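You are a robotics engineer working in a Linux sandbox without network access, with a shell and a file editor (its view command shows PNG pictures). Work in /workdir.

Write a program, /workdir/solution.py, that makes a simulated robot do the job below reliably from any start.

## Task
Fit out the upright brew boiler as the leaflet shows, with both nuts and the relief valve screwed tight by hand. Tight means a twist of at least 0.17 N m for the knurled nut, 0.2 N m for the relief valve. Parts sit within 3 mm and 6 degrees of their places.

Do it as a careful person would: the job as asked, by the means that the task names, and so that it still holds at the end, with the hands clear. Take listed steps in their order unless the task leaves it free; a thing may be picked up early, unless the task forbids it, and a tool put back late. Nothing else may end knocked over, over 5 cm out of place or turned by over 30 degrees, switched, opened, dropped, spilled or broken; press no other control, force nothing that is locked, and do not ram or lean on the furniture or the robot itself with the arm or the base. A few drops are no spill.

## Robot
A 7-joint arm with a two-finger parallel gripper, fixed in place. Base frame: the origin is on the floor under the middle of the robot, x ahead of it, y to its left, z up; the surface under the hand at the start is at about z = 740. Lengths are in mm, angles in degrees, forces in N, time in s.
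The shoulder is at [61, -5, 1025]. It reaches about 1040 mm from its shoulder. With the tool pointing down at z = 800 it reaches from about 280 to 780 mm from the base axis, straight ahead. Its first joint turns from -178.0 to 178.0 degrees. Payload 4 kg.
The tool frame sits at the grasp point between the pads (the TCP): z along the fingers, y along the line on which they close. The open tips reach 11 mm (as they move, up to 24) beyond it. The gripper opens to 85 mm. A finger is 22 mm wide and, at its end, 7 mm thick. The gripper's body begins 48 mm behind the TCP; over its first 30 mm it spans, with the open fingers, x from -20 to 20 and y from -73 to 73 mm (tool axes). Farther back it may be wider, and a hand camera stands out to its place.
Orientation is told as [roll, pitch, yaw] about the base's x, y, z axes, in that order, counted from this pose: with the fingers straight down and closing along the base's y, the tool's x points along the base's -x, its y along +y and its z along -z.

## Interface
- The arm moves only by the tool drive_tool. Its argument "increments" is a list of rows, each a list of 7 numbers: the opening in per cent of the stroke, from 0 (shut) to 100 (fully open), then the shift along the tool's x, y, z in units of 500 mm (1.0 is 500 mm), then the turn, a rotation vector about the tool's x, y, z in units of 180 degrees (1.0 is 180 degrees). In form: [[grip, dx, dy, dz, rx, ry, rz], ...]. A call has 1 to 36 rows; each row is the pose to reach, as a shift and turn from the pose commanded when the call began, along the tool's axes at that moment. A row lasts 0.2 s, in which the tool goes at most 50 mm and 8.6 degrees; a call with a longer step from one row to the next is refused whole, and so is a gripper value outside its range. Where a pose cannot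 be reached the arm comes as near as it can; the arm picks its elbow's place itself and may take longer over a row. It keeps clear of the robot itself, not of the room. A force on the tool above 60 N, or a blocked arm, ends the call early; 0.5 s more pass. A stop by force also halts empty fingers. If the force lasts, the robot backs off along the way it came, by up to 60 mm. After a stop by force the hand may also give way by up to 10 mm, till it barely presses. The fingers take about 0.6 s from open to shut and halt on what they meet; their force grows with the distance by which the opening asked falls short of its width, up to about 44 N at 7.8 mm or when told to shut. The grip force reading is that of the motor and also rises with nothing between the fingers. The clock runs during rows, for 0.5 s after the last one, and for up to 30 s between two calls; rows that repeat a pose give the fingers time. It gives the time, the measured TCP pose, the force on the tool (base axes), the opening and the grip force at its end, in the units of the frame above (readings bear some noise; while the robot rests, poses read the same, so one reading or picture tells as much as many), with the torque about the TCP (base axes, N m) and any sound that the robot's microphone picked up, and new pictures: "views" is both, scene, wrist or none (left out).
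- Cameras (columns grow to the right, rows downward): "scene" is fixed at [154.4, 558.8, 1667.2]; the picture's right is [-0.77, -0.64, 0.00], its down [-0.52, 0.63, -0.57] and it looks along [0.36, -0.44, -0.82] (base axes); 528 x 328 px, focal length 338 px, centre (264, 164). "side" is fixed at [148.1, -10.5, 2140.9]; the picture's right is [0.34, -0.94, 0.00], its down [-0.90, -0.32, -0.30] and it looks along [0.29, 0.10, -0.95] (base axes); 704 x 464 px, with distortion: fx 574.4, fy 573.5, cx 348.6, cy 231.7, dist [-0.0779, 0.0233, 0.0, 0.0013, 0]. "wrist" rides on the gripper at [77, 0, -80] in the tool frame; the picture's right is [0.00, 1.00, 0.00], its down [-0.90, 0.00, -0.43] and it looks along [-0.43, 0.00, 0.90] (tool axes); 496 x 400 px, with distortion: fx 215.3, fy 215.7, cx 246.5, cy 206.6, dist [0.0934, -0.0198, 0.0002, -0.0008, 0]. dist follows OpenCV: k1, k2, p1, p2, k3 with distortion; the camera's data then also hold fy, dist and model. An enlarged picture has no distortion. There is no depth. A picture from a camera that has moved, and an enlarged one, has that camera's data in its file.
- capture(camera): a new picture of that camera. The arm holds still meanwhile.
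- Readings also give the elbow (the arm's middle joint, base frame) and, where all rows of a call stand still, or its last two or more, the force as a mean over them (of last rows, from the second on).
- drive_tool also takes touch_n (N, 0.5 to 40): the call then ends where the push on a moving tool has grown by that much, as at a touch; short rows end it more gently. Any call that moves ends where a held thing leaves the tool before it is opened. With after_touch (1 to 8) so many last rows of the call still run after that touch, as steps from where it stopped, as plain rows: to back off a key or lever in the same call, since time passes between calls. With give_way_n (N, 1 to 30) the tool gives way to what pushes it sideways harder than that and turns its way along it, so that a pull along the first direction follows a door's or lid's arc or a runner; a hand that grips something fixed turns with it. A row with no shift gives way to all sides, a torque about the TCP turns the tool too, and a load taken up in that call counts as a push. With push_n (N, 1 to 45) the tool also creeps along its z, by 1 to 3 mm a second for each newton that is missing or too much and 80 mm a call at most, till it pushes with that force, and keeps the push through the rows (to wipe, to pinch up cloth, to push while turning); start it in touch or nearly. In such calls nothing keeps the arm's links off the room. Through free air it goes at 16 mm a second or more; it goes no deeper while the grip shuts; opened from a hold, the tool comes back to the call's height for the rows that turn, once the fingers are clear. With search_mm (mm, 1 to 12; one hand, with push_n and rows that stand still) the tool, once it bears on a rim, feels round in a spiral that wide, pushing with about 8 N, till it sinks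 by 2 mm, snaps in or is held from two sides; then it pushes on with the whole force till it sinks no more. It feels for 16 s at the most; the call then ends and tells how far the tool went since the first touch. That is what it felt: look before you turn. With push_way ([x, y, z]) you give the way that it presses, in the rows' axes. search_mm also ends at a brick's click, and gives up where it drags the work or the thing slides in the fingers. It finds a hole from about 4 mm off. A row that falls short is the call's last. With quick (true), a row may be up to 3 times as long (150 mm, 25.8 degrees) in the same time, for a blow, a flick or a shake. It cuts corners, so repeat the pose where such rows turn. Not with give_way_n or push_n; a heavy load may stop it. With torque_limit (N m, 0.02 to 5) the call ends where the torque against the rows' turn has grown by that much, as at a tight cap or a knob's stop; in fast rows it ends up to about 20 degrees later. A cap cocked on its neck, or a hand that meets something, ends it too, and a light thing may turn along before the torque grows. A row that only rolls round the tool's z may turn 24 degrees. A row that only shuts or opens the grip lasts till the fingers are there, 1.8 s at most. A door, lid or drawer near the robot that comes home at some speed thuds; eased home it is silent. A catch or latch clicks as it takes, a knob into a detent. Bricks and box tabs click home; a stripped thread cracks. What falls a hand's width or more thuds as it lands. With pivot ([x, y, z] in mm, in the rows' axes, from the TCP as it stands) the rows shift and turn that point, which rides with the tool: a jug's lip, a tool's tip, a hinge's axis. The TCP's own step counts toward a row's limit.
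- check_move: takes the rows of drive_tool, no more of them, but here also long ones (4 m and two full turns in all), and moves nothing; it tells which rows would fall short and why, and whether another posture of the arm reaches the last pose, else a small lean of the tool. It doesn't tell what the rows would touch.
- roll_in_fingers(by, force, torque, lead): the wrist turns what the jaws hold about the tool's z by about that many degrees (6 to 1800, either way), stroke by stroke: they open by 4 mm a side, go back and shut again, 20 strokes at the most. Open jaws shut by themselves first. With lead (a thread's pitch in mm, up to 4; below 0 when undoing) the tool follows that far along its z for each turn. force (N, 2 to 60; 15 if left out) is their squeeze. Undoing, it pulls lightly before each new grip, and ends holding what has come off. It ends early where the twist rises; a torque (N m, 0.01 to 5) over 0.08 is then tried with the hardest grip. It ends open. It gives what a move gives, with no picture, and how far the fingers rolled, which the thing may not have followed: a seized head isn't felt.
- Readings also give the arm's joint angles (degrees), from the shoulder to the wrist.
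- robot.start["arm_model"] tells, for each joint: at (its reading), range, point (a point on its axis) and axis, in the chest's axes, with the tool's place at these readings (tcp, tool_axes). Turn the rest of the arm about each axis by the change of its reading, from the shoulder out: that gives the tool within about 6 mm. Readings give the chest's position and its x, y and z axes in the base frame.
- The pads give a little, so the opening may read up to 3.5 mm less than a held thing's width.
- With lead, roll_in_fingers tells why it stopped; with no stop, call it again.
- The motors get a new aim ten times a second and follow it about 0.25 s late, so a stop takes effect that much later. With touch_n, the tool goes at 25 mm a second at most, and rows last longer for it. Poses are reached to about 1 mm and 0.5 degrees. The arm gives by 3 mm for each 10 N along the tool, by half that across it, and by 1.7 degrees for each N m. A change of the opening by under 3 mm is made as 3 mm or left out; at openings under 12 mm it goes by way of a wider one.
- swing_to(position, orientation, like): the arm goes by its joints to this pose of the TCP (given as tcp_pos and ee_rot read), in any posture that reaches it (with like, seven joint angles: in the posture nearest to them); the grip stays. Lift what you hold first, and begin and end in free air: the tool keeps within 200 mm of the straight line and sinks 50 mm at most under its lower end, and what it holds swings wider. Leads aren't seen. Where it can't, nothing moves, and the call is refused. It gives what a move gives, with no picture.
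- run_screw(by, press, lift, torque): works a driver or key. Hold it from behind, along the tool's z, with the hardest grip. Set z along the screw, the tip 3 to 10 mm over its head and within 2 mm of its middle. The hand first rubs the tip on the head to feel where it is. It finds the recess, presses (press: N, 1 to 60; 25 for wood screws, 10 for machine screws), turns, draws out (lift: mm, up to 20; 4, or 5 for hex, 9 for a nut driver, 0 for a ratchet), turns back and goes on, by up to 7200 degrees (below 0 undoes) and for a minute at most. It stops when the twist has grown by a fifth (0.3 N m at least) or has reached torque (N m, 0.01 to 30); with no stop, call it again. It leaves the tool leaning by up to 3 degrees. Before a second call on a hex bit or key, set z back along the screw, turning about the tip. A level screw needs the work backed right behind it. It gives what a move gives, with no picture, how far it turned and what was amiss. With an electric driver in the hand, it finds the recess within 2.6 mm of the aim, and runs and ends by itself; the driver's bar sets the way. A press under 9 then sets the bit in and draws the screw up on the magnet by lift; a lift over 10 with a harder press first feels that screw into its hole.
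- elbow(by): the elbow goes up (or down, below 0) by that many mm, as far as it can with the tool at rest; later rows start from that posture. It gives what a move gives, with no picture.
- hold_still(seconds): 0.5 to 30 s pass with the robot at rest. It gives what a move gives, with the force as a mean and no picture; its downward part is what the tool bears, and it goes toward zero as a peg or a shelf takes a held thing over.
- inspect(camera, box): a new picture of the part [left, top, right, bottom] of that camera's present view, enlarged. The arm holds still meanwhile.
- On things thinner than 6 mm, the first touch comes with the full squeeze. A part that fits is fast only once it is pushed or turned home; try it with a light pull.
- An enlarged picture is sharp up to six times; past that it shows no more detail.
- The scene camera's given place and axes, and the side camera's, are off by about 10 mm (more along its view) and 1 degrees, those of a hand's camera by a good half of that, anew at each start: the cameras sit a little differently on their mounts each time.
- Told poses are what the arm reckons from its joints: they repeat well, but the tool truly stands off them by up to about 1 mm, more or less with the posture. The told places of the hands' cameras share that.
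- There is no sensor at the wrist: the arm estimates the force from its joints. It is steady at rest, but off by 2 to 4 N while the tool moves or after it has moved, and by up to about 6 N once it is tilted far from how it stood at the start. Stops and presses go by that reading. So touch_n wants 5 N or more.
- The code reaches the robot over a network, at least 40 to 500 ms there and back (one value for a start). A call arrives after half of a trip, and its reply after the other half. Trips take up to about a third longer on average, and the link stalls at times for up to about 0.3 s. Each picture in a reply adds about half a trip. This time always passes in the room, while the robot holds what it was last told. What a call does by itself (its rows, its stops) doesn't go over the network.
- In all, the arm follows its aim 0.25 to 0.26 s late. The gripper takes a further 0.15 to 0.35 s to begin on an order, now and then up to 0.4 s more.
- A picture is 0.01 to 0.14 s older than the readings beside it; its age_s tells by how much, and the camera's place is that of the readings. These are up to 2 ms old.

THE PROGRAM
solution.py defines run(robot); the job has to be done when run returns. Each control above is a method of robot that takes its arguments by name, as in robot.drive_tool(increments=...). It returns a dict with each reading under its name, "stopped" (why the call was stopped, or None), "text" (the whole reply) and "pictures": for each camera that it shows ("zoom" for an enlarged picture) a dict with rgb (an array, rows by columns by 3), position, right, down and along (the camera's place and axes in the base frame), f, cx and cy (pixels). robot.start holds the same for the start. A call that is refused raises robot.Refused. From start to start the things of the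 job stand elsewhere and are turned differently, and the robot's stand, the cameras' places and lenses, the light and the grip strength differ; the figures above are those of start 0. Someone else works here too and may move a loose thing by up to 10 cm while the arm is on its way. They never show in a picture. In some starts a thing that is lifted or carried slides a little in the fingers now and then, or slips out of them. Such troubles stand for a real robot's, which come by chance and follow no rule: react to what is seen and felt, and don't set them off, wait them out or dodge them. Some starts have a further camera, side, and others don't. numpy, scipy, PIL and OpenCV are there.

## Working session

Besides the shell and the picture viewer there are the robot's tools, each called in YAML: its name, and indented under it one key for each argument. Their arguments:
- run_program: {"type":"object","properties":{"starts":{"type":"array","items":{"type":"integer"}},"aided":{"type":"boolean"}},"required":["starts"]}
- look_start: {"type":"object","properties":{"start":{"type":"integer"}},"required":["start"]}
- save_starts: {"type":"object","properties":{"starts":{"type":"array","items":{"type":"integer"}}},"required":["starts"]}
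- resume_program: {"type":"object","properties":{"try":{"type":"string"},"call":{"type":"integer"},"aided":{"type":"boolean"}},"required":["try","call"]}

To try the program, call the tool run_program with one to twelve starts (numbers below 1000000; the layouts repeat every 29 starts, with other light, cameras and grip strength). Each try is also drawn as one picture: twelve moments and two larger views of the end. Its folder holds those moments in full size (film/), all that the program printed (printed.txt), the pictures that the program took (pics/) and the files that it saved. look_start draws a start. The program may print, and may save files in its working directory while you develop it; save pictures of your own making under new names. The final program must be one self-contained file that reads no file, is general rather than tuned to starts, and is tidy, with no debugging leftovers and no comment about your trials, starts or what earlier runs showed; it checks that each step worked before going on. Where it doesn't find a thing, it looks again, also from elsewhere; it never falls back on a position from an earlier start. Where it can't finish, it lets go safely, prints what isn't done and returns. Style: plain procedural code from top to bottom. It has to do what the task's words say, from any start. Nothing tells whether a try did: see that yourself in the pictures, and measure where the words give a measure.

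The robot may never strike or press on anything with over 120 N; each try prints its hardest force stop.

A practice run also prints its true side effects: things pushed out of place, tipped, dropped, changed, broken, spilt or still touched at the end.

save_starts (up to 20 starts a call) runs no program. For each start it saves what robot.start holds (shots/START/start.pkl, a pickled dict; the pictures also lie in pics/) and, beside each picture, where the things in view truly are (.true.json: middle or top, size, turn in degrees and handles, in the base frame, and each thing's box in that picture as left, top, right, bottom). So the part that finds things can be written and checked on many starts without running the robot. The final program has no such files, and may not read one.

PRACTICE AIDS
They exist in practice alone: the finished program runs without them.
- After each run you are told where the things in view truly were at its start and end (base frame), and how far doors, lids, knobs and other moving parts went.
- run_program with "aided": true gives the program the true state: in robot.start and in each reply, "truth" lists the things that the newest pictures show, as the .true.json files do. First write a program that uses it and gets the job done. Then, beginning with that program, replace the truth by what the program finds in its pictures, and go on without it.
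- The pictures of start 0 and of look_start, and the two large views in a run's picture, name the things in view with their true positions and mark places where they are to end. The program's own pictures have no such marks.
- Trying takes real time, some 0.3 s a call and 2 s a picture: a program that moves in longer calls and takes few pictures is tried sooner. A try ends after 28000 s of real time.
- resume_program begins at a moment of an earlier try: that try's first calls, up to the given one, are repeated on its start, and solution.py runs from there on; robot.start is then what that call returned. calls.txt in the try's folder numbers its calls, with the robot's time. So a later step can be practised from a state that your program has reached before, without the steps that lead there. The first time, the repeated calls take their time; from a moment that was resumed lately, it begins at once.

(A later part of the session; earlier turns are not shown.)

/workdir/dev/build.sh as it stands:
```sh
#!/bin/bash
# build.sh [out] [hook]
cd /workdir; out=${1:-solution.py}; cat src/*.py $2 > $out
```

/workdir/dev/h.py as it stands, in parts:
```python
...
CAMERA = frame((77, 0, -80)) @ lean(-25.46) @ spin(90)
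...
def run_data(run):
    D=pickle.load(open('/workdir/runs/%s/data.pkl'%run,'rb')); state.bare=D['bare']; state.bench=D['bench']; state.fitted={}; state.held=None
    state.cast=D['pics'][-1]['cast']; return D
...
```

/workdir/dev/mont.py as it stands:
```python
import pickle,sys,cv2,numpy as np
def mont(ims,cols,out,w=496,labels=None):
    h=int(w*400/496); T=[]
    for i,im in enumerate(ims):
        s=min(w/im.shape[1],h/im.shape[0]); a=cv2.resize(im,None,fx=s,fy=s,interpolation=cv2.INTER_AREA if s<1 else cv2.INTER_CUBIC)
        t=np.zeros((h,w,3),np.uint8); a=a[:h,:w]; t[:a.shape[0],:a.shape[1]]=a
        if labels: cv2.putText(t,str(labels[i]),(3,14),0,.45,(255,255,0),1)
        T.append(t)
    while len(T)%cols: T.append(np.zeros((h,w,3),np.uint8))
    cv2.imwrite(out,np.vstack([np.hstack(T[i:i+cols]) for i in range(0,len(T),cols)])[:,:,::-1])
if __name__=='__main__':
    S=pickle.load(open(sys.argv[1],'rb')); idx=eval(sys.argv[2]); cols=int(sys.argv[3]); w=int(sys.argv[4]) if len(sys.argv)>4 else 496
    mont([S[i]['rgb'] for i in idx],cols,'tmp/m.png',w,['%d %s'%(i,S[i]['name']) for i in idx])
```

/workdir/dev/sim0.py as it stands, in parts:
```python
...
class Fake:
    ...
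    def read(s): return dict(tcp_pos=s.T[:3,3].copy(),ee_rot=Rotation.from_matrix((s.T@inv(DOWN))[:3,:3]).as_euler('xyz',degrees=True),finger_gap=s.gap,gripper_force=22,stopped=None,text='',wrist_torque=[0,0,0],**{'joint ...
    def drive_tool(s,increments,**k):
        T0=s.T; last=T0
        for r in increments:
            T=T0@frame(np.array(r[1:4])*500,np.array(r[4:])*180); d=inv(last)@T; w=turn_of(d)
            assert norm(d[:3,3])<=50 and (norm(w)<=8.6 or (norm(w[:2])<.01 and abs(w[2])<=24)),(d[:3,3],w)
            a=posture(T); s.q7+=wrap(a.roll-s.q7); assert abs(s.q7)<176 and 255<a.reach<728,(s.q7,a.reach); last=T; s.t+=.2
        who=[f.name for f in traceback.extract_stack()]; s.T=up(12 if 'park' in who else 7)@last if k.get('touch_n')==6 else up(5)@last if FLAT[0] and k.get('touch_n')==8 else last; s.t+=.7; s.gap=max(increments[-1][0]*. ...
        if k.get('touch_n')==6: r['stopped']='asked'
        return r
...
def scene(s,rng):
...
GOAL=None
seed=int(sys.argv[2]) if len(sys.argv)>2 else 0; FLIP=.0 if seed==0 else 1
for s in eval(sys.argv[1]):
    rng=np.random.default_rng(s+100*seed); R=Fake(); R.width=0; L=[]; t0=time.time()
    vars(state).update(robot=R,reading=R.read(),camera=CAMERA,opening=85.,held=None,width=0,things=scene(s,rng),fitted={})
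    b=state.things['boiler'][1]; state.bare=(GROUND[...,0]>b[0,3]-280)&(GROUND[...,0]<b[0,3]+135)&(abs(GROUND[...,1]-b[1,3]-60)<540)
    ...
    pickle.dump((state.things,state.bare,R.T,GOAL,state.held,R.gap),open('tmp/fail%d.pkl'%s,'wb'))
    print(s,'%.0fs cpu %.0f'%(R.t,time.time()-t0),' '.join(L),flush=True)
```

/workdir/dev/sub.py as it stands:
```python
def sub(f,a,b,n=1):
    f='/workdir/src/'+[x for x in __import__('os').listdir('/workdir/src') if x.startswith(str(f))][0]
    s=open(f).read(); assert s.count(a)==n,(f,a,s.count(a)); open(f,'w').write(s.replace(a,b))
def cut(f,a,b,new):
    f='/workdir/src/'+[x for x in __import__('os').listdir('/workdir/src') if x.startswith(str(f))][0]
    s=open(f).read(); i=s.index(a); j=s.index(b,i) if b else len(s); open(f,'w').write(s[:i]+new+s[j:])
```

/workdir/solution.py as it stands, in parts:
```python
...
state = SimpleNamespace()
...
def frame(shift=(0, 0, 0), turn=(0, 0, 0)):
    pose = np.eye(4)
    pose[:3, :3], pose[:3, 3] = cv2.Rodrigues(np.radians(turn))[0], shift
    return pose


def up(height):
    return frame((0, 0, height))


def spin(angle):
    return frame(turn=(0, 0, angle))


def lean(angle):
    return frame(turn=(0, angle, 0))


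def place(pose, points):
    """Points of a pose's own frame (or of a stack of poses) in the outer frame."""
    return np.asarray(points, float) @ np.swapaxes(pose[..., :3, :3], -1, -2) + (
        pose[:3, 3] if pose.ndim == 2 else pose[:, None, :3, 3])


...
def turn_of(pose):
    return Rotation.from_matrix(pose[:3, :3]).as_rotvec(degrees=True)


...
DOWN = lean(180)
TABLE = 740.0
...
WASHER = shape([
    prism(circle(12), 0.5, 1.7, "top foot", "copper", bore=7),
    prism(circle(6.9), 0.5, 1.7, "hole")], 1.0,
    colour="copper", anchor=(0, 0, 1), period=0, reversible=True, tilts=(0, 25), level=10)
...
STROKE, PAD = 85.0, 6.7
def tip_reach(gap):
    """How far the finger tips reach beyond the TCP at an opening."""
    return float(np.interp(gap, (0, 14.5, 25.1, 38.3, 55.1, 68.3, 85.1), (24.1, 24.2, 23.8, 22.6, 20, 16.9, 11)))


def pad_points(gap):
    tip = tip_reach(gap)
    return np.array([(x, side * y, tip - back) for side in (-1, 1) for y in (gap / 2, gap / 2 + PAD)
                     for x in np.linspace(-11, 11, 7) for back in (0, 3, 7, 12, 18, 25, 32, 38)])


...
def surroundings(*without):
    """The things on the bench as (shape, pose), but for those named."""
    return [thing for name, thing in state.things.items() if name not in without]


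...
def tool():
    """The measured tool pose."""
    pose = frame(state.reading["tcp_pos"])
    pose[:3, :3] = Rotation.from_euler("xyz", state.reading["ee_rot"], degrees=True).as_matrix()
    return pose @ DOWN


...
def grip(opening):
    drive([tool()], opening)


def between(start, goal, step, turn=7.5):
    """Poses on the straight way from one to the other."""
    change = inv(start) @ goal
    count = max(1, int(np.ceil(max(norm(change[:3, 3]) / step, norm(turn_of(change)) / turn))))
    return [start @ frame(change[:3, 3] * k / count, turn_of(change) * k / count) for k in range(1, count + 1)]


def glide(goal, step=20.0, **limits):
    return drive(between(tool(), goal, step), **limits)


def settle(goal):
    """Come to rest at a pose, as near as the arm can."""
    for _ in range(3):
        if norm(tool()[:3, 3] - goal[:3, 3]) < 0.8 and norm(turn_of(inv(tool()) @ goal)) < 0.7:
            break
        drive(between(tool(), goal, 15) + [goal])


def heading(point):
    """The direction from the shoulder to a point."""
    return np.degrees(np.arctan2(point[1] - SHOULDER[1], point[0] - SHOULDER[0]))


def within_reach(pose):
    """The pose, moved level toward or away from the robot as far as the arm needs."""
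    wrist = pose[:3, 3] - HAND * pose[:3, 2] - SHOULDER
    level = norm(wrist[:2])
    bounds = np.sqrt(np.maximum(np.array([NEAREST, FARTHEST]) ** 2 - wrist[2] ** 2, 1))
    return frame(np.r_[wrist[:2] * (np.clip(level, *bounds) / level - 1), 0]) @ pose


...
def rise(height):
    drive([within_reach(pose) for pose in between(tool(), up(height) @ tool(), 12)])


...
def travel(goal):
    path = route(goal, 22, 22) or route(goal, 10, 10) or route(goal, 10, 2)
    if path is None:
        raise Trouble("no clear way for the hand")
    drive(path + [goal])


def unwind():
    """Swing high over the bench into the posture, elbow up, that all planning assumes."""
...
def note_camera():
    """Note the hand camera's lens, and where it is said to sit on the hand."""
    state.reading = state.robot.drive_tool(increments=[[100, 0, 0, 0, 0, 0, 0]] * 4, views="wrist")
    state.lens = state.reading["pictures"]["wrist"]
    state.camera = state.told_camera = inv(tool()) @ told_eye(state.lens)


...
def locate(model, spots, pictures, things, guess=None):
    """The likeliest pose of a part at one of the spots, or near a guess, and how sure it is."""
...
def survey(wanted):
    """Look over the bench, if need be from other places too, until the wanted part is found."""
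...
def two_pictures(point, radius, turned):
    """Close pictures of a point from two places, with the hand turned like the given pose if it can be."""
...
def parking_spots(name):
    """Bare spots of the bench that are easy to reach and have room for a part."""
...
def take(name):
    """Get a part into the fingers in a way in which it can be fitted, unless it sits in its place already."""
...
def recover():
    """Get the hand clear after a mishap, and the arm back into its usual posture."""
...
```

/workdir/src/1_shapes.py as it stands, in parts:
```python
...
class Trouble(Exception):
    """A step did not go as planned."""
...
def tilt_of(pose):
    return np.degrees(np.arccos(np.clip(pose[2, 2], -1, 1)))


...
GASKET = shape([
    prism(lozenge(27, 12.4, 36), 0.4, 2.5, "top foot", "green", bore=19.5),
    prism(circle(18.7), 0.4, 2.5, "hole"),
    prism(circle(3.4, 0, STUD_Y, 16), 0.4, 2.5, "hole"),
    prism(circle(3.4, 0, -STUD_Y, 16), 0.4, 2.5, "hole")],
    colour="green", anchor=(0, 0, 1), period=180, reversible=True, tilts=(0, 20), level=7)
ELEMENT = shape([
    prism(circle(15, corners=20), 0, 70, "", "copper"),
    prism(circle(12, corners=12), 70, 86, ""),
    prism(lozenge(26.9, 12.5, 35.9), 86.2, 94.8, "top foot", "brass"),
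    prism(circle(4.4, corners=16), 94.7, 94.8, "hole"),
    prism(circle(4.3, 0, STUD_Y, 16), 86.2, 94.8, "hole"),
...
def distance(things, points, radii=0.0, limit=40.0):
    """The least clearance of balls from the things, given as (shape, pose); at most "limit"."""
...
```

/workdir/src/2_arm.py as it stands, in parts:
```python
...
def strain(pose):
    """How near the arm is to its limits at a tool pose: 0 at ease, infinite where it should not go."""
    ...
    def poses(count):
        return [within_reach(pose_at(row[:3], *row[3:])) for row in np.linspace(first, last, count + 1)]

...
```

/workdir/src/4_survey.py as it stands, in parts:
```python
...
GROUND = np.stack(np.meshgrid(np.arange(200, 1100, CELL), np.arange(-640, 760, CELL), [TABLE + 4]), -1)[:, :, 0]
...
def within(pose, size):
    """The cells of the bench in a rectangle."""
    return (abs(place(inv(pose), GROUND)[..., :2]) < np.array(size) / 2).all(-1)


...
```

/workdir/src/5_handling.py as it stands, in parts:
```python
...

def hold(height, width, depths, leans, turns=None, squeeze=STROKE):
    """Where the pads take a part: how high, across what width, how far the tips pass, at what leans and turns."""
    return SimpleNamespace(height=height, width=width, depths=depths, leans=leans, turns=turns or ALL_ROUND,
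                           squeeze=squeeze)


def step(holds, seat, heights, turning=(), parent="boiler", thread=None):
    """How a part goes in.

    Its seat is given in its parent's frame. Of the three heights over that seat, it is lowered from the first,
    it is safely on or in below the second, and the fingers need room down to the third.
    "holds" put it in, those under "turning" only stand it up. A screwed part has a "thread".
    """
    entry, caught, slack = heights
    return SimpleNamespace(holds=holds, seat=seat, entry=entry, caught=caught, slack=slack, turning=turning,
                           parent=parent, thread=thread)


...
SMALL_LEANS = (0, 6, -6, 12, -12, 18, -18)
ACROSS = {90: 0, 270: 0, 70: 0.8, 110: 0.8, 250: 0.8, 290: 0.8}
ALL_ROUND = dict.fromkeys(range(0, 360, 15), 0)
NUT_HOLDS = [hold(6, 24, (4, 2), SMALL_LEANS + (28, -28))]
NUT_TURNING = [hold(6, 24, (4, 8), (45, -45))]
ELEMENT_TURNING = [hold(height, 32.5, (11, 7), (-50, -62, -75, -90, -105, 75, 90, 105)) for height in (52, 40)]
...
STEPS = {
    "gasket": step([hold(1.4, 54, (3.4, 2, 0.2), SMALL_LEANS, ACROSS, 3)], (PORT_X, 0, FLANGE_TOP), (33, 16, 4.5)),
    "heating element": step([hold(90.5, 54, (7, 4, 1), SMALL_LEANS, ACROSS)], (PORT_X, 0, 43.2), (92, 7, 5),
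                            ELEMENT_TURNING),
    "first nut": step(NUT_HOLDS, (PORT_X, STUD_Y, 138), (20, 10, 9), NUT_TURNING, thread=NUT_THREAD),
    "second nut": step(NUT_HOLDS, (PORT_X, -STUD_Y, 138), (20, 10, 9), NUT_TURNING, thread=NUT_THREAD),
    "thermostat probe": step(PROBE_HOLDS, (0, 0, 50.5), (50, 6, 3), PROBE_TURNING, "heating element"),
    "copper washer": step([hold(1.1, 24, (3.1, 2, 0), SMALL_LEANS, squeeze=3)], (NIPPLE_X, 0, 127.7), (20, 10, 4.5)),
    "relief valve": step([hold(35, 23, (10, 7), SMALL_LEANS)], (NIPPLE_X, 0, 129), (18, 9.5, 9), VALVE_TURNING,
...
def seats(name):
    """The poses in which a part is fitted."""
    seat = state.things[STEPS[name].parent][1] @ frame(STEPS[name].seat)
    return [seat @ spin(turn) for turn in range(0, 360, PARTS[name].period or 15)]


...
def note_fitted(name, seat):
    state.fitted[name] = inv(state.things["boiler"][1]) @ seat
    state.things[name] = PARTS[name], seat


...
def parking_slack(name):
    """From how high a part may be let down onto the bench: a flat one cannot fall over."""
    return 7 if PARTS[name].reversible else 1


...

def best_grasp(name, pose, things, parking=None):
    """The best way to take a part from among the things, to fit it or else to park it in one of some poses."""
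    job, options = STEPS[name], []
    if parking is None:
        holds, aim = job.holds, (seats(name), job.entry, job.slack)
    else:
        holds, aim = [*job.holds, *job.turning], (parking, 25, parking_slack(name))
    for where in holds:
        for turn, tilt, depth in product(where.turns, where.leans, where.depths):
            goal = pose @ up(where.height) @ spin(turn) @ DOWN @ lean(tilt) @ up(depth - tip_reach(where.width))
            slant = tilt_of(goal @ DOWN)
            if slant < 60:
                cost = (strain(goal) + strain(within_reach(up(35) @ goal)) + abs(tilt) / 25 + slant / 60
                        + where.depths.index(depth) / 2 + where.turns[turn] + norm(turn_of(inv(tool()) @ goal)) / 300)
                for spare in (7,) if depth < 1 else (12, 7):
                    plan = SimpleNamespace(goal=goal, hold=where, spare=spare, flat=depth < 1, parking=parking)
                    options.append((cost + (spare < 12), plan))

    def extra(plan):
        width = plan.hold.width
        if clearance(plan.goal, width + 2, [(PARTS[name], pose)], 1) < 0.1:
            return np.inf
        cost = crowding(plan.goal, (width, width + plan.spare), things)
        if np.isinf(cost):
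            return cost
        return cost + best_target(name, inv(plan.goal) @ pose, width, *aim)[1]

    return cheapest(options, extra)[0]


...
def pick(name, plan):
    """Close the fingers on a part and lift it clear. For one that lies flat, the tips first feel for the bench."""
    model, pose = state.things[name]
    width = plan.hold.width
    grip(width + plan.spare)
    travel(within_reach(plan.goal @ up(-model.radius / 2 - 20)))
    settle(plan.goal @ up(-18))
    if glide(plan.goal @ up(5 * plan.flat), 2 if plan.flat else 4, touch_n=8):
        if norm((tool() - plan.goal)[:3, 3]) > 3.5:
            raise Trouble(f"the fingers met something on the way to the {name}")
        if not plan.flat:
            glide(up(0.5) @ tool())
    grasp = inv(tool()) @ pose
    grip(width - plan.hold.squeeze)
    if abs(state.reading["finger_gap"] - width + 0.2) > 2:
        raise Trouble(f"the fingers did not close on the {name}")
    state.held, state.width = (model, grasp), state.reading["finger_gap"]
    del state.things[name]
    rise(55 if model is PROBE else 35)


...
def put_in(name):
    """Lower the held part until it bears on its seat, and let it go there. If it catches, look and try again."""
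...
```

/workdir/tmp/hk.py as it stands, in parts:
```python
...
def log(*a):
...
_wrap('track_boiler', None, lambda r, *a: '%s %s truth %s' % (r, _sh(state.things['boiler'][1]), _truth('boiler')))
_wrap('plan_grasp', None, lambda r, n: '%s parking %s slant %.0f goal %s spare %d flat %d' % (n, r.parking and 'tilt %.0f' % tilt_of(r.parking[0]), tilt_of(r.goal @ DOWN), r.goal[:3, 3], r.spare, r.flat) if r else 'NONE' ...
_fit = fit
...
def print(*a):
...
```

```bash
cd /workdir; grep -H "PRINT Trouble.*\(left the\|did not close\|no longer\)" runs/01[1-9]*/log.txt runs/02[0-2]*/log.txt | sed -E 's/runs.//; s/.log.txt: */ /; s/#[0-9]+ +PRINT Trouble with the//; s/; the commanded.*//' | cut -c1-110; grep -c "> pick" runs/01[1-9]*/log.txt runs/02[0-2]*/log.txt | awk -F: '{s+=$2} END {print s, "picks"}'
cat > dev/e6.py <<'E'

def drop(name, where, h, tilt=0):
    take(name)
    g = frame(where + (0, 0, h), (0, 0, heading(where) + 270)) @ DOWN @ lean(tilt)
    travel(within_reach(g)); state.things[name] = state.held[0], tool() @ state.held[1]; state.held = None; grip(state.width + 25); log('DROPPED', name)
    state.robot.hold_still(seconds=1); recover()
def _run(robot):
    vars(state).update(robot=robot, reading=robot.start, calibrated=False, cast=None, opening=STROKE, held=None, width=0, things={}, fitted={})
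    unwind(); note_camera(); survey('gasket'); name = 'copper washer'
    drop(name, parking_spots(name)[0], 28); state.things[name] = WASHER, frame((*state.things[name][1][:2, 3], TABLE))
    def raw(p, o, **k):
        steps = [inv(tool()) @ q for q in p]
        state.opening = o; state.reading = state.robot.drive_tool(increments=[[100 * o / STROKE, *(s[:3, 3] / 500).tolist(), *(turn_of(s) / 180).tolist()] for s in steps], **k)
    for th, press, close in [(0, 0, 23.6), (0, 0, 23), (20, 1, 21), (35, 1, 21), (45, 1, 21), (55, 1, 21), (62, 1, 21), (45, 0, 23), (55, 0, 23), (55, 3, 22), (45, 3, 0)]:
        try:
            c = [x['centre'] for x in state.robot.capture(camera='wrist')['truth'] if 'washer' in x['name']]
            p = place(state.things[name][1], (0, 0, 1)); pics = two_pictures(p, 12, spin(heading(p) + 180) @ DOWN)
            pose, _ = locate(WASHER, [p], pics, surroundings(name), state.things[name][1]); state.things[name] = WASHER, pose
            c = pose[:3, 3]; grip(31)
            goal = frame(c, (0, 0, heading(c) + 180)) @ DOWN @ lean(-th); 
            if goal[2, 0] < -0.01: goal = frame(c, (0, 0, heading(c) + 180)) @ DOWN @ lean(th)
            goal = goal @ frame((10.5 * (th > 0), 0, 1.5 - tip_reach(24)))
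            goal = up(TABLE - place(goal, pad_points(24))[:, 2].min()) @ goal
            keep = state.things.pop(name); travel(up(30) @ goal); state.things[name] = keep
            settle(up(6) @ goal); glide(up(-7) @ goal, 2, touch_n=6); z0 = tool()[2, 3] - goal[2, 3]
            t = up(-press) @ tool(); raw([t] * 2, 31); f0 = state.reading['force']; z1 = tool()[2, 3] - goal[2, 3]; raw([t], close)
            g1, z2, f1 = state.reading['finger_gap'], tool()[2, 3] - goal[2, 3], state.reading['force']
            raw([up(5 * k) @ tool() for k in range(1, 5)], close); r = state.robot.capture(camera='wrist'); tr = [(x['centre'], x['tilt']) for x in r['truth'] if 'washer' in x['name']]
            print(th, press, close, 'z', np.array([z0, z1, z2]), f0[2], f1[2], 'gap', g1, state.reading['finger_gap'], tr)
            raw(between(tool(), up(4) @ t, 8), close); raw([tool()], 33); rise(30)
        except Trouble as e:
            print(th, e); recover(); survey(name)
E
cat dev/hook_log.py dev/e6.py > tmp/hk.py; dev/build.sh solution.py tmp/hk.py
```

```text
011_start0 328.6  second nut: the fingers did not close on the second nut.
011_start17 132.0  heating element: the fingers did not close on the heating element.
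011_start17 192.4  heating element: the heating element is no longer where it was.
011_start17 253.8  heating element: the heating element is no longer where it was.
012_start0 971.4  relief valve: stopped in row 6: the held thing left the tool
012_start0 1434.0  relief valve: stopped in row 9: the held thing left the tool
012_start10 199.9  first nut: the part left the fingers.
012_start14 1733.6  second nut: the fingers did not close on the second nut.
012_start15 597.0  heating element: the part left the fingers.
012_start15 668.7  heating element: the fingers did not close on the heating element.
012_start15 740.4  heating element: the fingers did not close on the heating element.
012_start15 809.1  heating element: the fingers did not close on the heating element.
012_start15 876.5  heating element: the fingers did not close on the heating element.
012_start9 139.2  heating element: the fingers did not close on the heating element.
012_start9 209.1  heating element: the fingers did not close on the heating element.
012_start9 277.6  heating element: the fingers did not close on the heating element.
012_start9 347.6  heating element: the fingers did not close on the heating element.
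015_start11 599.4  second nut: the second nut is no longer where it was.
018_start19 136.5  heating element: the fingers did not close on the heating element.
018_start4 469.4  second nut: the fingers did not close on the second nut.
021_start1 152.5  first nut: the fingers did not close on the first nut.
021_start4 158.9  first nut: the fingers did not close on the first nut.
021_start5 758.7  copper washer: the boiler is no longer where it was.
021_start5 805.0  copper washer: the boiler is no longer where it was.
021_start5 949.0  relief valve: the part left the fingers.
022_start10 229.9  heating element: the heating element is no longer where it was.
022_start10 309.6  heating element: the heating element is no longer where it was.
022_start10 533.2  thermostat probe: the thermostat probe is no longer where it was.
022_start10 964.6  copper washer: the fingers did not close on the copper washer.
022_start10 1198.1  first nut: the part left the fingers.
246 picks
```

run_program:
  starts: [10,3]
  aided: true

```text
start 10: the program ran to its end; ended at 582 s after 332 calls; force stops 0; side effects: none; picture: runs/024_start10/film.png
truly, at the start (base frame, mm): upright brew boiler middle [615.0, 193.0, 816.0], turned 84.0 degrees; flange gasket middle [663.0, 448.0, 757.0], turned -103.0 degrees; coiled heating element middle [528.0, 51.0, 762.0], turned -26.0 degrees; thermostat probe middle [624.0, -82.0, 787.0], turned -101.0 degrees; copper washer middle [641.0, 365.0, 757.0], turned -103.0 degrees; knurled nut middle [392.0, 372.0, 746.0], turned 76.0 degrees; knurled nut middle [431.0, 268.0, 746.0], turned -77.0 degrees; relief valve middle [498.0, -185.0, 760.0], turned -123.0 degrees
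truly, at the end (base frame, mm): upright brew boiler middle [615.0, 193.0, 816.0], turned 84.0 degrees; flange gasket middle [663.0, 448.0, 757.0], turned -103.0 degrees; coiled heating element middle [528.0, 51.0, 762.0], turned -26.0 degrees; thermostat probe middle [624.0, -82.0, 787.0], turned -101.0 degrees; copper washer middle [447.0, -302.0, 741.0], turned -139.0 degrees; knurled nut middle [392.0, 372.0, 746.0], turned 76.0 degrees; knurled nut middle [431.0, 268.0, 746.0], turned -77.0 degrees; relief valve middle [498.0, -185.0, 760.0], turned -123.0 degrees; kitting board middle [570.0, -122.0, 790.0], turned -101.0 degrees; brass elbow middle [861.0, -286.0, 752.0], turned 154.0 degrees; brass elbow middle [861.0, -335.0, 752.0], turned -160.0 degrees; brass elbow middle [910.0, -285.0, 752.0], turned -32.0 degrees; parts bin middle [910.0, -310.0, 770.0], turned -90.0 degrees; brass elbow middle [910.0, -334.0, 752.0], turned 56.0 degrees
116 0 0 23.6 z [0.1 0.1 0.6] 0.8 3.2 gap 23.7 23.7 [([449.0, -302.0, 741.0], 0)]
134 0 0 23 z [-0.1 -0.1  0.5] 1.5 2.7 gap 23.7 23.7 [([448.0, -302.0, 761.0], 0)]
151 20 1 21 z [0.1 0.1 0.5] 4.5 5.3 gap 23.7 23.7 [([448.0, -301.0, 758.0], 0)]
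160 35 no clear way for the hand
215 45 no clear way for the hand
270 55 no clear way for the hand
326 62 no clear way for the hand
380 45 no clear way for the hand
436 55 no clear way for the hand
492 55 no clear way for the hand
548 45 no clear way for the hand

start 3: the program ran to its end; ended at 560 s after 330 calls; force stops 0; side effects: none; picture: runs/024_start3/film.png
truly, at the start (base frame, mm): upright brew boiler middle [536.0, 217.0, 816.0], turned -2.0 degrees; flange gasket middle [658.0, 469.0, 757.0], turned -97.0 degrees; coiled heating element middle [634.0, 13.0, 790.0], turned -26.0 degrees; thermostat probe middle [645.0, -66.0, 787.0], turned -93.0 degrees; copper washer middle [645.0, 385.0, 757.0], turned -97.0 degrees; knurled nut middle [438.0, 354.0, 746.0], turned 63.0 degrees; knurled nut middle [591.0, 370.0, 754.0], turned -15.0 degrees; relief valve middle [559.0, -109.0, 760.0], turned -45.0 degrees
truly, at the end (base frame, mm): upright brew boiler middle [536.0, 217.0, 816.0], turned -2.0 degrees; flange gasket middle [658.0, 469.0, 757.0], turned -97.0 degrees; coiled heating element middle [634.0, 13.0, 790.0], turned -26.0 degrees; thermostat probe middle [645.0, -66.0, 787.0], turned -93.0 degrees; copper washer middle [443.0, -290.0, 741.0], turned -138.0 degrees; knurled nut middle [438.0, 354.0, 746.0], turned 63.0 degrees; knurled nut middle [591.0, 370.0, 754.0], turned -15.0 degrees; relief valve middle [559.0, -109.0, 760.0], turned -45.0 degrees; kitting board middle [598.0, -114.0, 790.0], turned -93.0 degrees; brass elbow middle [861.0, -286.0, 752.0], turned 154.0 degrees; brass elbow middle [861.0, -335.0, 752.0], turned -160.0 degrees; brass elbow middle [910.0, -286.0, 752.0], turned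 -32.0 degrees; parts bin middle [910.0, -310.0, 770.0], turned -90.0 degrees; brass elbow middle [910.0, -335.0, 752.0], turned 56.0 degrees
114 0 0 23.6 z [-0.6 -0.6 -0.1] 2.4 3.7 gap 24.1 24.1 [([443.0, -289.0, 741.0], 0)]
130 0 0 23 z [-0.3 -0.3 -0.1] 3.0 4.4 gap 23.7 23.7 [([443.0, -289.0, 760.0], 0)]
146 20 1 21 z [-0.5 -0.5  0. ] 5.1 9.1 gap 23.7 23.7 [([443.0, -290.0, 759.0], 0)]
154 35 no clear way for the hand
207 45 no clear way for the hand
260 55 no clear way for the hand
313 62 no clear way for the hand
368 45 no clear way for the hand
421 55 no clear way for the hand
474 55 no clear way for the hand
528 45 no clear way for the hand
```

```bash
cd /workdir; python3 - <<'E'
s=open('dev/e6.py').read()
i=s.index('    for th, press, close in'); j=s.index('\n',i)
s=s[:i]+'    for th, press, close in [(0, 0, 23), (0, 0, 22.5), (0, 0, 22), (0, 1, 23), (0, 1, 22.5), (0, 0, 23), (0, 0, 23.3), (8, 0, 23), (8, 0, 22), (15, 0, 23), (15, 0, 22), (15, 1, 21), (20, 0, 22), (0, 0, 23)]:'+s[j:]
s=s.replace("range(1, 5)], close); r =","range(1, 5)], close); b = tool(); raw([frame((0, y, 30)) @ b for y in (0, 40, 80, 40, 0)] + [b], close); r =")
s=s.replace("c = [x['centre'] for x in state.robot.capture(camera='wrist')['truth'] if 'washer' in x['name']]","pass").replace("state.reading['finger_gap'], tr)","state.reading['finger_gap'], state.reading['gripper_force'], tr)")
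open('dev/e6.py','w').write(s)
E
cat dev/hook_log.py dev/e6.py > tmp/hk.py; dev/build.sh solution.py tmp/hk.py
```

```text
(no output)
```

run_program:
  starts: [4,6]
  aided: true

```text
start 4: the program ran to its end; ended at 366 s after 280 calls; force stops 0; side effects: none; picture: runs/025_start4/film.png
truly, at the start (base frame, mm): upright brew boiler middle [549.0, 161.0, 816.0], turned 33.0 degrees; flange gasket middle [674.0, 466.0, 757.0], turned -105.0 degrees; coiled heating element middle [614.0, -46.0, 798.0], turned -47.0 degrees; thermostat probe middle [663.0, -86.0, 787.0], turned -124.0 degrees; copper washer middle [649.0, 384.0, 757.0], turned -105.0 degrees; knurled nut middle [600.0, 392.0, 754.0], turned -60.0 degrees; knurled nut middle [438.0, 327.0, 746.0], turned -27.0 degrees; relief valve middle [513.0, -52.0, 759.0], turned 53.0 degrees
truly, at the end (base frame, mm): upright brew boiler middle [549.0, 161.0, 816.0], turned 33.0 degrees; flange gasket middle [674.0, 466.0, 757.0], turned -105.0 degrees; coiled heating element middle [614.0, -46.0, 798.0], turned -47.0 degrees; thermostat probe middle [663.0, -86.0, 787.0], turned -124.0 degrees; copper washer middle [479.0, -226.0, 741.0], turned -129.0 degrees; knurled nut middle [600.0, 392.0, 754.0], turned -60.0 degrees; knurled nut middle [438.0, 327.0, 746.0], turned -27.0 degrees; relief valve middle [513.0, -52.0, 759.0], turned 53.0 degrees; kitting board middle [597.0, -102.0, 790.0], turned -124.0 degrees; brass elbow middle [861.0, -286.0, 752.0], turned 154.0 degrees; brass elbow middle [861.0, -335.0, 752.0], turned -160.0 degrees; parts bin middle [910.0, -310.0, 770.0], turned -90.0 degrees; brass elbow middle [910.0, -335.0, 752.0], turned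 56.0 degrees
119 0 0 23 z [-0.1 -0.1  0.4] 0.7 1.4 gap 23.5 23.5 1.1 [([476.0, -237.0, 760.0], 0)]
137 0 0 22.5 z [-0.2  0.1  0.3] -0.1 2.2 gap 23.5 23.5 1.6 [([477.0, -236.0, 760.0], 0)]
155 0 0 22 z [-0.1 -0.1  0.4] 1.1 3.8 gap 23.2 23.5 21.8 [([476.0, -235.0, 760.0], 0)]
173 0 1 23 z [-0.  -0.   0.5] 2.6 5.5 gap 23.5 23.5 2.0 [([476.0, -234.0, 758.0], 0)]
191 0 1 22.5 z [0.1 0.1 0.6] 3.3 6.9 gap 23.5 22.9 0.0 [([477.0, -233.0, 741.0], 0)]
208 0 0 23 z [ 0.4 -0.1  0.4] 2.5 2.8 gap 23.5 23.5 0.3 [([476.0, -232.0, 761.0], 0)]
228 0 0 23.3 z [-0.2 -0.1  0.4] 2.2 3.1 gap 23.5 23.5 0.0 [([478.0, -232.0, 741.0], 0)]
249 8 0 23 z [0.2 0.2 0.6] 0.9 1.1 gap 23.5 23.5 0.0 [([478.0, -232.0, 741.0], 0)]
267 8 0 22 z [-0.1 -0.   0.4] 1.3 3.9 gap 23.2 23.2 22.2 [([478.0, -231.0, 760.0], 0)]
287 15 0 23 z [0.1 0.1 0.5] -0.3 0.6 gap 23.5 23.5 0.6 [([478.0, -231.0, 761.0], 0)]
307 15 0 22 z [-0.1 -0.1  0.5] 0.0 2.3 gap 23.5 23.5 22.4 [([478.0, -230.0, 760.0], 0)]
325 15 1 21 z [-0.1 -0.1  0.4] 3.3 5.6 gap 23.5 23.5 17.5 [([478.0, -227.0, 758.0], 0)]
344 20 0 22 z [0.  0.  0.5] -0.4 0.6 gap 23.5 23.5 21.5 [([478.0, -226.0, 760.0], 0)]
362 0 0 23 z [-0.2 -0.2  0.3] 0.7 1.3 gap 23.2 23.5 0.1 [([478.0, -226.0, 761.0], 0)]

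start 6: the program ran to its end; ended at 375 s after 278 calls; force stops 0; side effects: none; picture: runs/025_start6/film.png
truly, at the start (base frame, mm): upright brew boiler middle [711.0, 19.0, 816.0], turned 2.0 degrees; flange gasket middle [616.0, 337.0, 757.0], turned -88.0 degrees; coiled heating element middle [541.0, 17.0, 790.0], turned 30.0 degrees; thermostat probe middle [778.0, -118.0, 787.0], turned -88.0 degrees; copper washer middle [616.0, 252.0, 757.0], turned -88.0 degrees; knurled nut middle [495.0, 295.0, 754.0], turned -177.0 degrees; knurled nut middle [609.0, 137.0, 746.0], turned -32.0 degrees; relief valve middle [737.0, -265.0, 757.0], turned 170.0 degrees; kitting board middle [574.0, 291.0, 748.0], turned -88.0 degrees
truly, at the end (base frame, mm): upright brew boiler middle [711.0, 19.0, 816.0], turned 2.0 degrees; flange gasket middle [616.0, 337.0, 757.0], turned -88.0 degrees; coiled heating element middle [542.0, 18.0, 790.0], turned 36.0 degrees; thermostat probe middle [778.0, -118.0, 787.0], turned -88.0 degrees; copper washer middle [542.0, -132.0, 741.0], turned -115.0 degrees; knurled nut middle [495.0, 295.0, 754.0], turned -177.0 degrees; knurled nut middle [609.0, 137.0, 746.0], turned -32.0 degrees; relief valve middle [737.0, -265.0, 757.0], turned 170.0 degrees; kitting board middle [735.0, -170.0, 790.0], turned -88.0 degrees; kitting board middle [574.0, 291.0, 748.0], turned -88.0 degrees
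114 0 0 23 z [-0.2 -0.2  1.5] 1.8 4.4 gap 22.8 22.8 0.0 [([540.0, -140.0, 741.0], 0)]
134 0 0 22.5 z [-0.2 -0.1  1. ] 1.9 2.5 gap 22.8 23.2 0.0 [([539.0, -140.0, 741.0], 0)]
153 0 0 22 z [-0.1 -0.1  1.9] 0.8 4.1 gap 22.0 22.0 0.0 [([540.0, -141.0, 741.0], 0)]
173 0 1 23 z [-0.3 -0.3  1.1] 2.7 7.0 gap 22.4 22.0 0.2 [([539.0, -140.0, 741.0], 0)]
192 0 1 22.5 z [-0.2 -0.2  1. ] 2.9 6.6 gap 22.4 22.0 0.1 [([538.0, -140.0, 741.0], 0)]
213 0 0 23 z [-0.2 -0.2  1. ] 1.0 3.0 gap 23.2 23.2 0.0 [([537.0, -140.0, 741.0], 0)]
232 0 0 23.3 z [-0.2 -0.   1.2] 0.3 2.2 gap 23.2 23.2 0.0 [([538.0, -140.0, 741.0], 0)]
252 8 0 23 z [-0.1 -0.1  0.3] 0.3 1.3 gap 24.0 23.6 1.5 [([538.0, -139.0, 761.0], 0)]
271 8 0 22 z [-0.1 -0.1  2.2] 1.3 0.5 gap 22.0 22.0 0.1 [([540.0, -135.0, 741.0], 0)]
293 15 0 23 z [-0.3 -0.2  0.2] 0.4 1.6 gap 23.6 23.6 1.1 [([540.0, -135.0, 760.0], 0)]
312 15 0 22 z [-0.2 -0.1  0.3] 1.4 3.2 gap 23.6 22.0 0.0 [([540.0, -134.0, 741.0], 0)]
332 15 1 21 z [-0.3 -0.4  0.1] 2.6 7.0 gap 23.6 23.6 17.7 [([540.0, -134.0, 758.0], 0)]
352 20 0 22 z [-0.3 -0.3  0.2] 0.6 1.9 gap 23.6 22.0 0.0 [([541.0, -133.0, 741.0], 0)]
371 0 0 23 z [-0.1 -0.1  0.3] -0.1 1.3 gap 23.6 23.6 0.8 [([541.0, -133.0, 761.0], 0)]
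```

```bash
cd /workdir; python3 - <<'E'
exec(open('/workdir/dev/sub.py').read())
cut(5,'def hold(','def step(','''def hold(height, width, depths, leans, turns=None, squeeze=STROKE, corner=0):
    """Where the pads take a part: how high, across what width, how far the tips pass, at what leans and turns.

    Tips that do not pass it pinch a flat part off what it lies on; "corner" shifts it to their lower corner.
    """
    return SimpleNamespace(height=height, width=width, depths=depths, leans=leans, turns=turns or ALL_ROUND,
                           squeeze=squeeze, corner=corner)


''')
cut(5,'NUT_HOLDS =','NUT_TURNING','''PINCH_LEANS = (20, -20, 15, -15)
GASKET_HOLDS = [hold(1.4, 54, (3.4, 2), SMALL_LEANS, ACROSS, 3), hold(1.4, 54, (0,), (0,), ACROSS, 3),
                hold(1.4, 54, (0,), PINCH_LEANS, ACROSS, 3, corner=10)]
WASHER_HOLDS = [hold(1.1, 24, (3.1, 2), SMALL_LEANS, squeeze=3), hold(1.1, 24, (0,), PINCH_LEANS, squeeze=3, corner=10)]
NUT_HOLDS = [hold(6, 24, (4, 2), SMALL_LEANS + (28, -28))]
''')
sub(5,'step([hold(1.4, 54, (3.4, 2, 0.2), SMALL_LEANS, ACROSS, 3)], ','step(GASKET_HOLDS, ')
sub(5,'step([hold(1.1, 24, (3.1, 2, 0), SMALL_LEANS, squeeze=3)], ','step(WASHER_HOLDS, ')
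cut(5,'def best_grasp(','    def extra(plan)','''def best_grasp(name, pose, things, parking=None):
    """The best way to take a part from among the things, to fit it or else to park it in one of some poses.

    A kind of grasp that has been used on the part before costs more, so that a new attempt tries another.
    """
    job, options = STEPS[name], []
    if parking is None:
        holds, aim = job.holds, (seats(name), job.entry, job.slack)
    else:
        holds, aim = [*job.holds, *job.turning], (parking, 25, parking_slack(name))
    for where in holds:
        for turn, tilt, depth in product(where.turns, where.leans, where.depths):
            shift = np.sign(tilt) * where.corner, 0, depth - tip_reach(where.width)
            goal = pose @ up(where.height) @ spin(turn) @ DOWN @ lean(tilt) @ frame(shift)
            slant, kind = tilt_of(goal @ DOWN), (name, where.height, tilt)
            if slant < 60:
                cost = (strain(goal) + strain(within_reach(up(35) @ goal)) + abs(tilt) / 25 + slant / 60
                        + (where.depths.index(depth) / 2 if depth else 4) + where.turns[turn]
                        + norm(turn_of(inv(tool()) @ goal)) / 300 + 0.6 * state.grasps.count(kind))
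                for spare in (12, 7) if depth else (7,):
                    plan = SimpleNamespace(goal=goal, hold=where, spare=spare, flat=not depth, kind=kind, parking=parking)
                    options.append((cost + (spare < 12), plan))

''')
cut(5,'    if glide(plan.goal @ up(5 * plan.flat)','    grasp = inv(tool())','''    if glide(plan.goal @ up(7 * plan.flat), 2 if plan.flat else 4, touch_n=8):
        if norm((tool() - plan.goal)[:3, 3]) > 3.5:
            raise Trouble(f"the fingers met something on the way to the {name}")
        glide(up(-1 if plan.flat else 0.5) @ tool())
''')
sub(5,'''    width = plan.hold.width
    grip(width + plan.spare)
''','''    width = plan.hold.width
    state.grasps.append(plan.kind)
    grip(width + plan.spare)
''')
sub(5,'width=0, things={}, fitted={})','width=0, things={}, fitted={}, grasps=[])')
E
sed -i 's/things=scene(s,rng),fitted={})/things=scene(s,rng),fitted={},grasps=[])/; s/up(5)@last if FLAT/last@up(-6) if FLAT/' dev/sim0.py; sed -i 's/state.fitted={}; state.held=None/state.fitted={}; state.held=None; state.grasps=[]/' dev/h.py
cat > dev/sim1.py <<'E'
# dry run: a part lies somewhere after a slip
src=open('/workdir/dev/sim0.py').read(); exec(src[:src.index('seed=int(')]); FLIP=0
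names=[n for n in STEPS if any(w in n for w in sys.argv[2].split(','))]; N=int(sys.argv[3]); seed=int(sys.argv[4]) if len(sys.argv)>4 else 0
from collections import Counter
tally=Counter()
for s in eval(sys.argv[1]):
  for name in names:
    for k in range(N):
        rng=np.random.default_rng([s,k,seed,len(name)]); R=Fake(); R.width=0; L=[]; t0=time.time()
        vars(state).update(robot=R,reading=R.read(),camera=CAMERA,opening=85.,held=None,width=0,things=scene(s,rng),fitted={},grasps=[])
        b=state.things['boiler'][1]; state.bare=(GROUND[...,0]>b[0,3]-280)&(GROUND[...,0]<b[0,3]+135)&(abs(GROUND[...,1]-b[1,3]-60)<540)
        for n,z in (('boiler',(180,150)),('board 1',(175,195)),('board 2',(175,195))): state.bare&=~within(state.things[n][1],z)
        for n in STEPS:
            if n==name: break
            note_fitted(n,seats(n)[0])
        m,p0=state.things.pop(name); things=surroundings()
        tilt={'gasket':[0],'copper washer':[0],'thermostat probe':[89],'relief valve':[93],'heating element':[83]}.get(name,[0,90])
        while True:
            u=rng.uniform(0.1,1); xy=p0[:2,3]*(1-u)+u*(b[:2,3]+rng.normal(size=2)*40)+rng.normal(size=2)*45
            P=spin(rng.uniform(0,360))@lean(rng.choice(tilt))@spin(rng.choice([66,114]) if m is ELEMENT else 0)
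            pts=np.r_[m.corners,m.skin]; P=frame((*(xy-place(P,m.middle)[:2]),TABLE-place(P,m.corners)[:,2].min()+0.4*(m in (GASKET,WASHER))))@P
            ok=[z for z in (0,8,120) if distance(things,place(up(z+.3)@P,pts))>0 and (z==0 or distance(things,np.r_[xy,TABLE+z-4][None])<0)]
            if ok and b[0,3]-270<xy[0]<b[0,3]+125: break
        state.things[name]=m,up(ok[0])@P; keep=dict(state.things); local=place(inv(b),np.r_[xy,0])[:2]
        try: take(name); put_in(name); res='ok'
        except (Trouble,AssertionError) as e:
            res='FAIL'; print(s,k,name,'z',ok[0],'tilt %.0f'%tilt_of(P),'r %.0f'%norm(local),xy.round(),L,repr(e)[:70],[f.name for f in traceback.extract_tb(e.__traceback__)][1:],'cpu %.0f'%(time.time()-t0),flush=True)
        tally[name,res]+=1
print(sorted(tally.items()))
E
(timeout 550 python3 dev/sim1.py "range(0,20)" gasket,washer,first 2 > tmp/a.txt 2>&1 &) ; timeout 550 python3 dev/sim1.py "range(0,20)" probe,valve,element 2 2>&1 | cut -c1-230; sleep 5; cut -c1-230 tmp/a.txt
```

```text
0 0 thermostat probe z 0 tilt 89 r 115 [605.  48.] [] Trouble('the thermostat probe cannot be grasped as it lies') ['take'] cpu 4
0 1 thermostat probe z 0 tilt 89 r 106 [677. 105.] [] Trouble('the thermostat probe cannot be grasped as it lies') ['take'] cpu 4
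0 1 relief valve z 0 tilt 93 r 125 [644.  51.] [] AssertionError((np.float64(-47.44644060649772), np.float64(728.1071921 ['take', 'pick', 'pick', 'settle', 'drive', 'drive_tool'] cpu 2
/workdir/src/2_arm.py:122: UserWarning: Gimbal lock detected. Setting third angle to zero since it is not possible to uniquely determine all angles.
  state.reading = state.robot.drive_tool(increments=rows, **limits)
4 1 thermostat probe z 0 tilt 89 r 96 [601.  80.] [] Trouble('the thermostat probe cannot be grasped as it lies') ['take'] cpu 5
6 0 thermostat probe z 8 tilt 89 r 123 [ 697. -103.] [] Trouble('the thermostat probe cannot be grasped as it lies') ['take'] cpu 4
6 1 thermostat probe z 120 tilt 89 r 46 [718. -26.] [] Trouble('the thermostat probe cannot be grasped as it lies') ['take'] cpu 4
7 0 thermostat probe z 0 tilt 89 r 124 [518. -75.] [] Trouble('the thermostat probe cannot be grasped as it lies') ['take'] cpu 4
7 1 thermostat probe z 0 tilt 89 r 104 [506. -52.] [] Trouble('the thermostat probe cannot be grasped as it lies') ['take'] cpu 4
8 1 heating element z 0 tilt 83 r 123 [610. -63.] ['elem(a50 s56)'] Trouble('no clear way for the hand') ['take', 'park', 'travel', 'travel'] cpu 1
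9 0 relief valve z 8 tilt 93 r 169 [ 630. -175.] [] Trouble('the relief valve cannot be grasped as it lies') ['take'] cpu 17
11 0 thermostat probe z 120 tilt 89 r 62 [786. 127.] [] Trouble('the thermostat probe cannot be grasped as it lies') ['take'] cpu 5
11 1 thermostat probe z 0 tilt 89 r 108 [750. -13.] [] Trouble('the thermostat probe cannot be grasped as it lies') ['take'] cpu 3
13 0 thermostat probe z 0 tilt 89 r 101 [717. -14.] ['prob(a90 s1)'] Trouble('no clear way for the hand') ['take', 'park', 'travel', 'travel'] cpu 3
16 0 thermostat probe z 8 tilt 89 r 226 [ 590. -155.] [] Trouble('the thermostat probe cannot be grasped as it lies') ['take'] cpu 6
16 1 relief valve z 0 tilt 93 r 106 [403.  11.] [] Trouble('the relief valve cannot be grasped as it lies') ['take'] cpu 7
17 0 heating element z 120 tilt 83 r 60 [556.  63.] ['elem(a75 s10)'] Trouble('the heating element cannot be grasped as it lies') ['take'] cpu 31
17 1 thermostat probe z 8 tilt 89 r 181 [ 596. -117.] ['prob(a75 s33)', 'prob(a90 s2)', 'prob(a90 s2)', 'prob(a75 s13)'] Trouble('the thermostat probe would not stand up') ['take'] cpu 8
19 0 heating element z 0 tilt 83 r 141 [595.  84.] ['elem(a75 s10)'] Trouble('no clear way for the hand') ['take', 'look_at_part', 'two_pictures', 'travel', 'travel'] cpu 9
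[(('heating element', 'FAIL'), 3), (('heating element', 'ok'), 37), (('relief valve', 'FAIL'), 3), (('relief valve', 'ok'), 37), (('thermostat probe', 'FAIL'), 12), (('thermostat probe', 'ok'), 28)]
Traceback (most recent call last):
  File "/workdir/dev/sim1.py", line 21, in <module>
    pts=np.r_[m.corners,m.skin]; P=frame((*(xy-place(P,m.middle)[:2]),TABLE-place(P,m.corners)[:,2].min()+0.4*(m in (GASKET,WASHER))))@P
                                                                                                               ^^^^^^^^^^^^^^^^^^^^
ValueError: The truth value of an array with more than one element is ambiguous. Use a.any() or a.all()
```

```bash
cd /workdir && ls && ls dev src runs && wc -l src/* && cat dev/build.sh
```

```text
dev
pics
runs
shots
solution.py
src
start0
tmp
dev:
b1.py
b2.py
b3.py
b4.py
b5.py
b6.py
b7.py
b8.py
build.sh
colours.py
d1.py
d2.py
d3.py
e1.py
e2.py
e3.py
e4.py
e5.py
e6.py
f1.py
f2.py
f3.py
f4.py
f5.py
fit0.py
h.py
h1.py
hook_collect.py
hook_log.py
lg.sh
lib0.py
lib1.py
m0.py
mont.py
r1.py
reach.py
rl.sh
sim0.py
sim1.py
sub.py
t1.py
t2.py
t3.py
t4.py
t5.py
tl.sh
tw.py
v1.py
v2.py
v3.py
v4.py
v5.py
v6.py
v7.py
v8.py

runs:
002_start0
003_start0
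004_start0
005_start7
006_start0
007_start0
008_start1
008_start14
008_start2
008_start9
009_start1
009_start17
009_start2
009_start5
010_start1
010_start17
010_start2
010_start5
011_start0
011_start1
011_start17
011_start2
011_start3
011_start5
012_start0
012_start10
012_start11
012_start14
012_start15
012_start19
012_start8
012_start9
013_start8
014_start8
015_start0
015_start11
015_start15
015_start19
015_start6
015_start9
016_start19
017_start0
017_start1
017_start11
017_start19
017_start2
017_start3
017_start4
017_start5
017_start6
017_start7
017_start8
017_start9
018_start0
018_start15
018_start19
018_start4
018_start6
018_start9
019_start0
019_start1
020_start0
020_start4
021_start1
021_start19
021_start4
021_start5
022_start10
022_start13
022_start2
022_start7
023_start10
023_start3
024_start10
024_start3
025_start4
025_start6

src:
1_shapes.py
2_arm.py
3_camera.py
4_survey.py
5_handling.py
  253 src/1_shapes.py
  254 src/2_arm.py
  262 src/3_camera.py
  291 src/4_survey.py
  489 src/5_handling.py
 1549 total
#!/bin/bash
# build.sh [out] [hook]
cd /workdir; out=${1:-solution.py}; cat src/*.py $2 > $out
```

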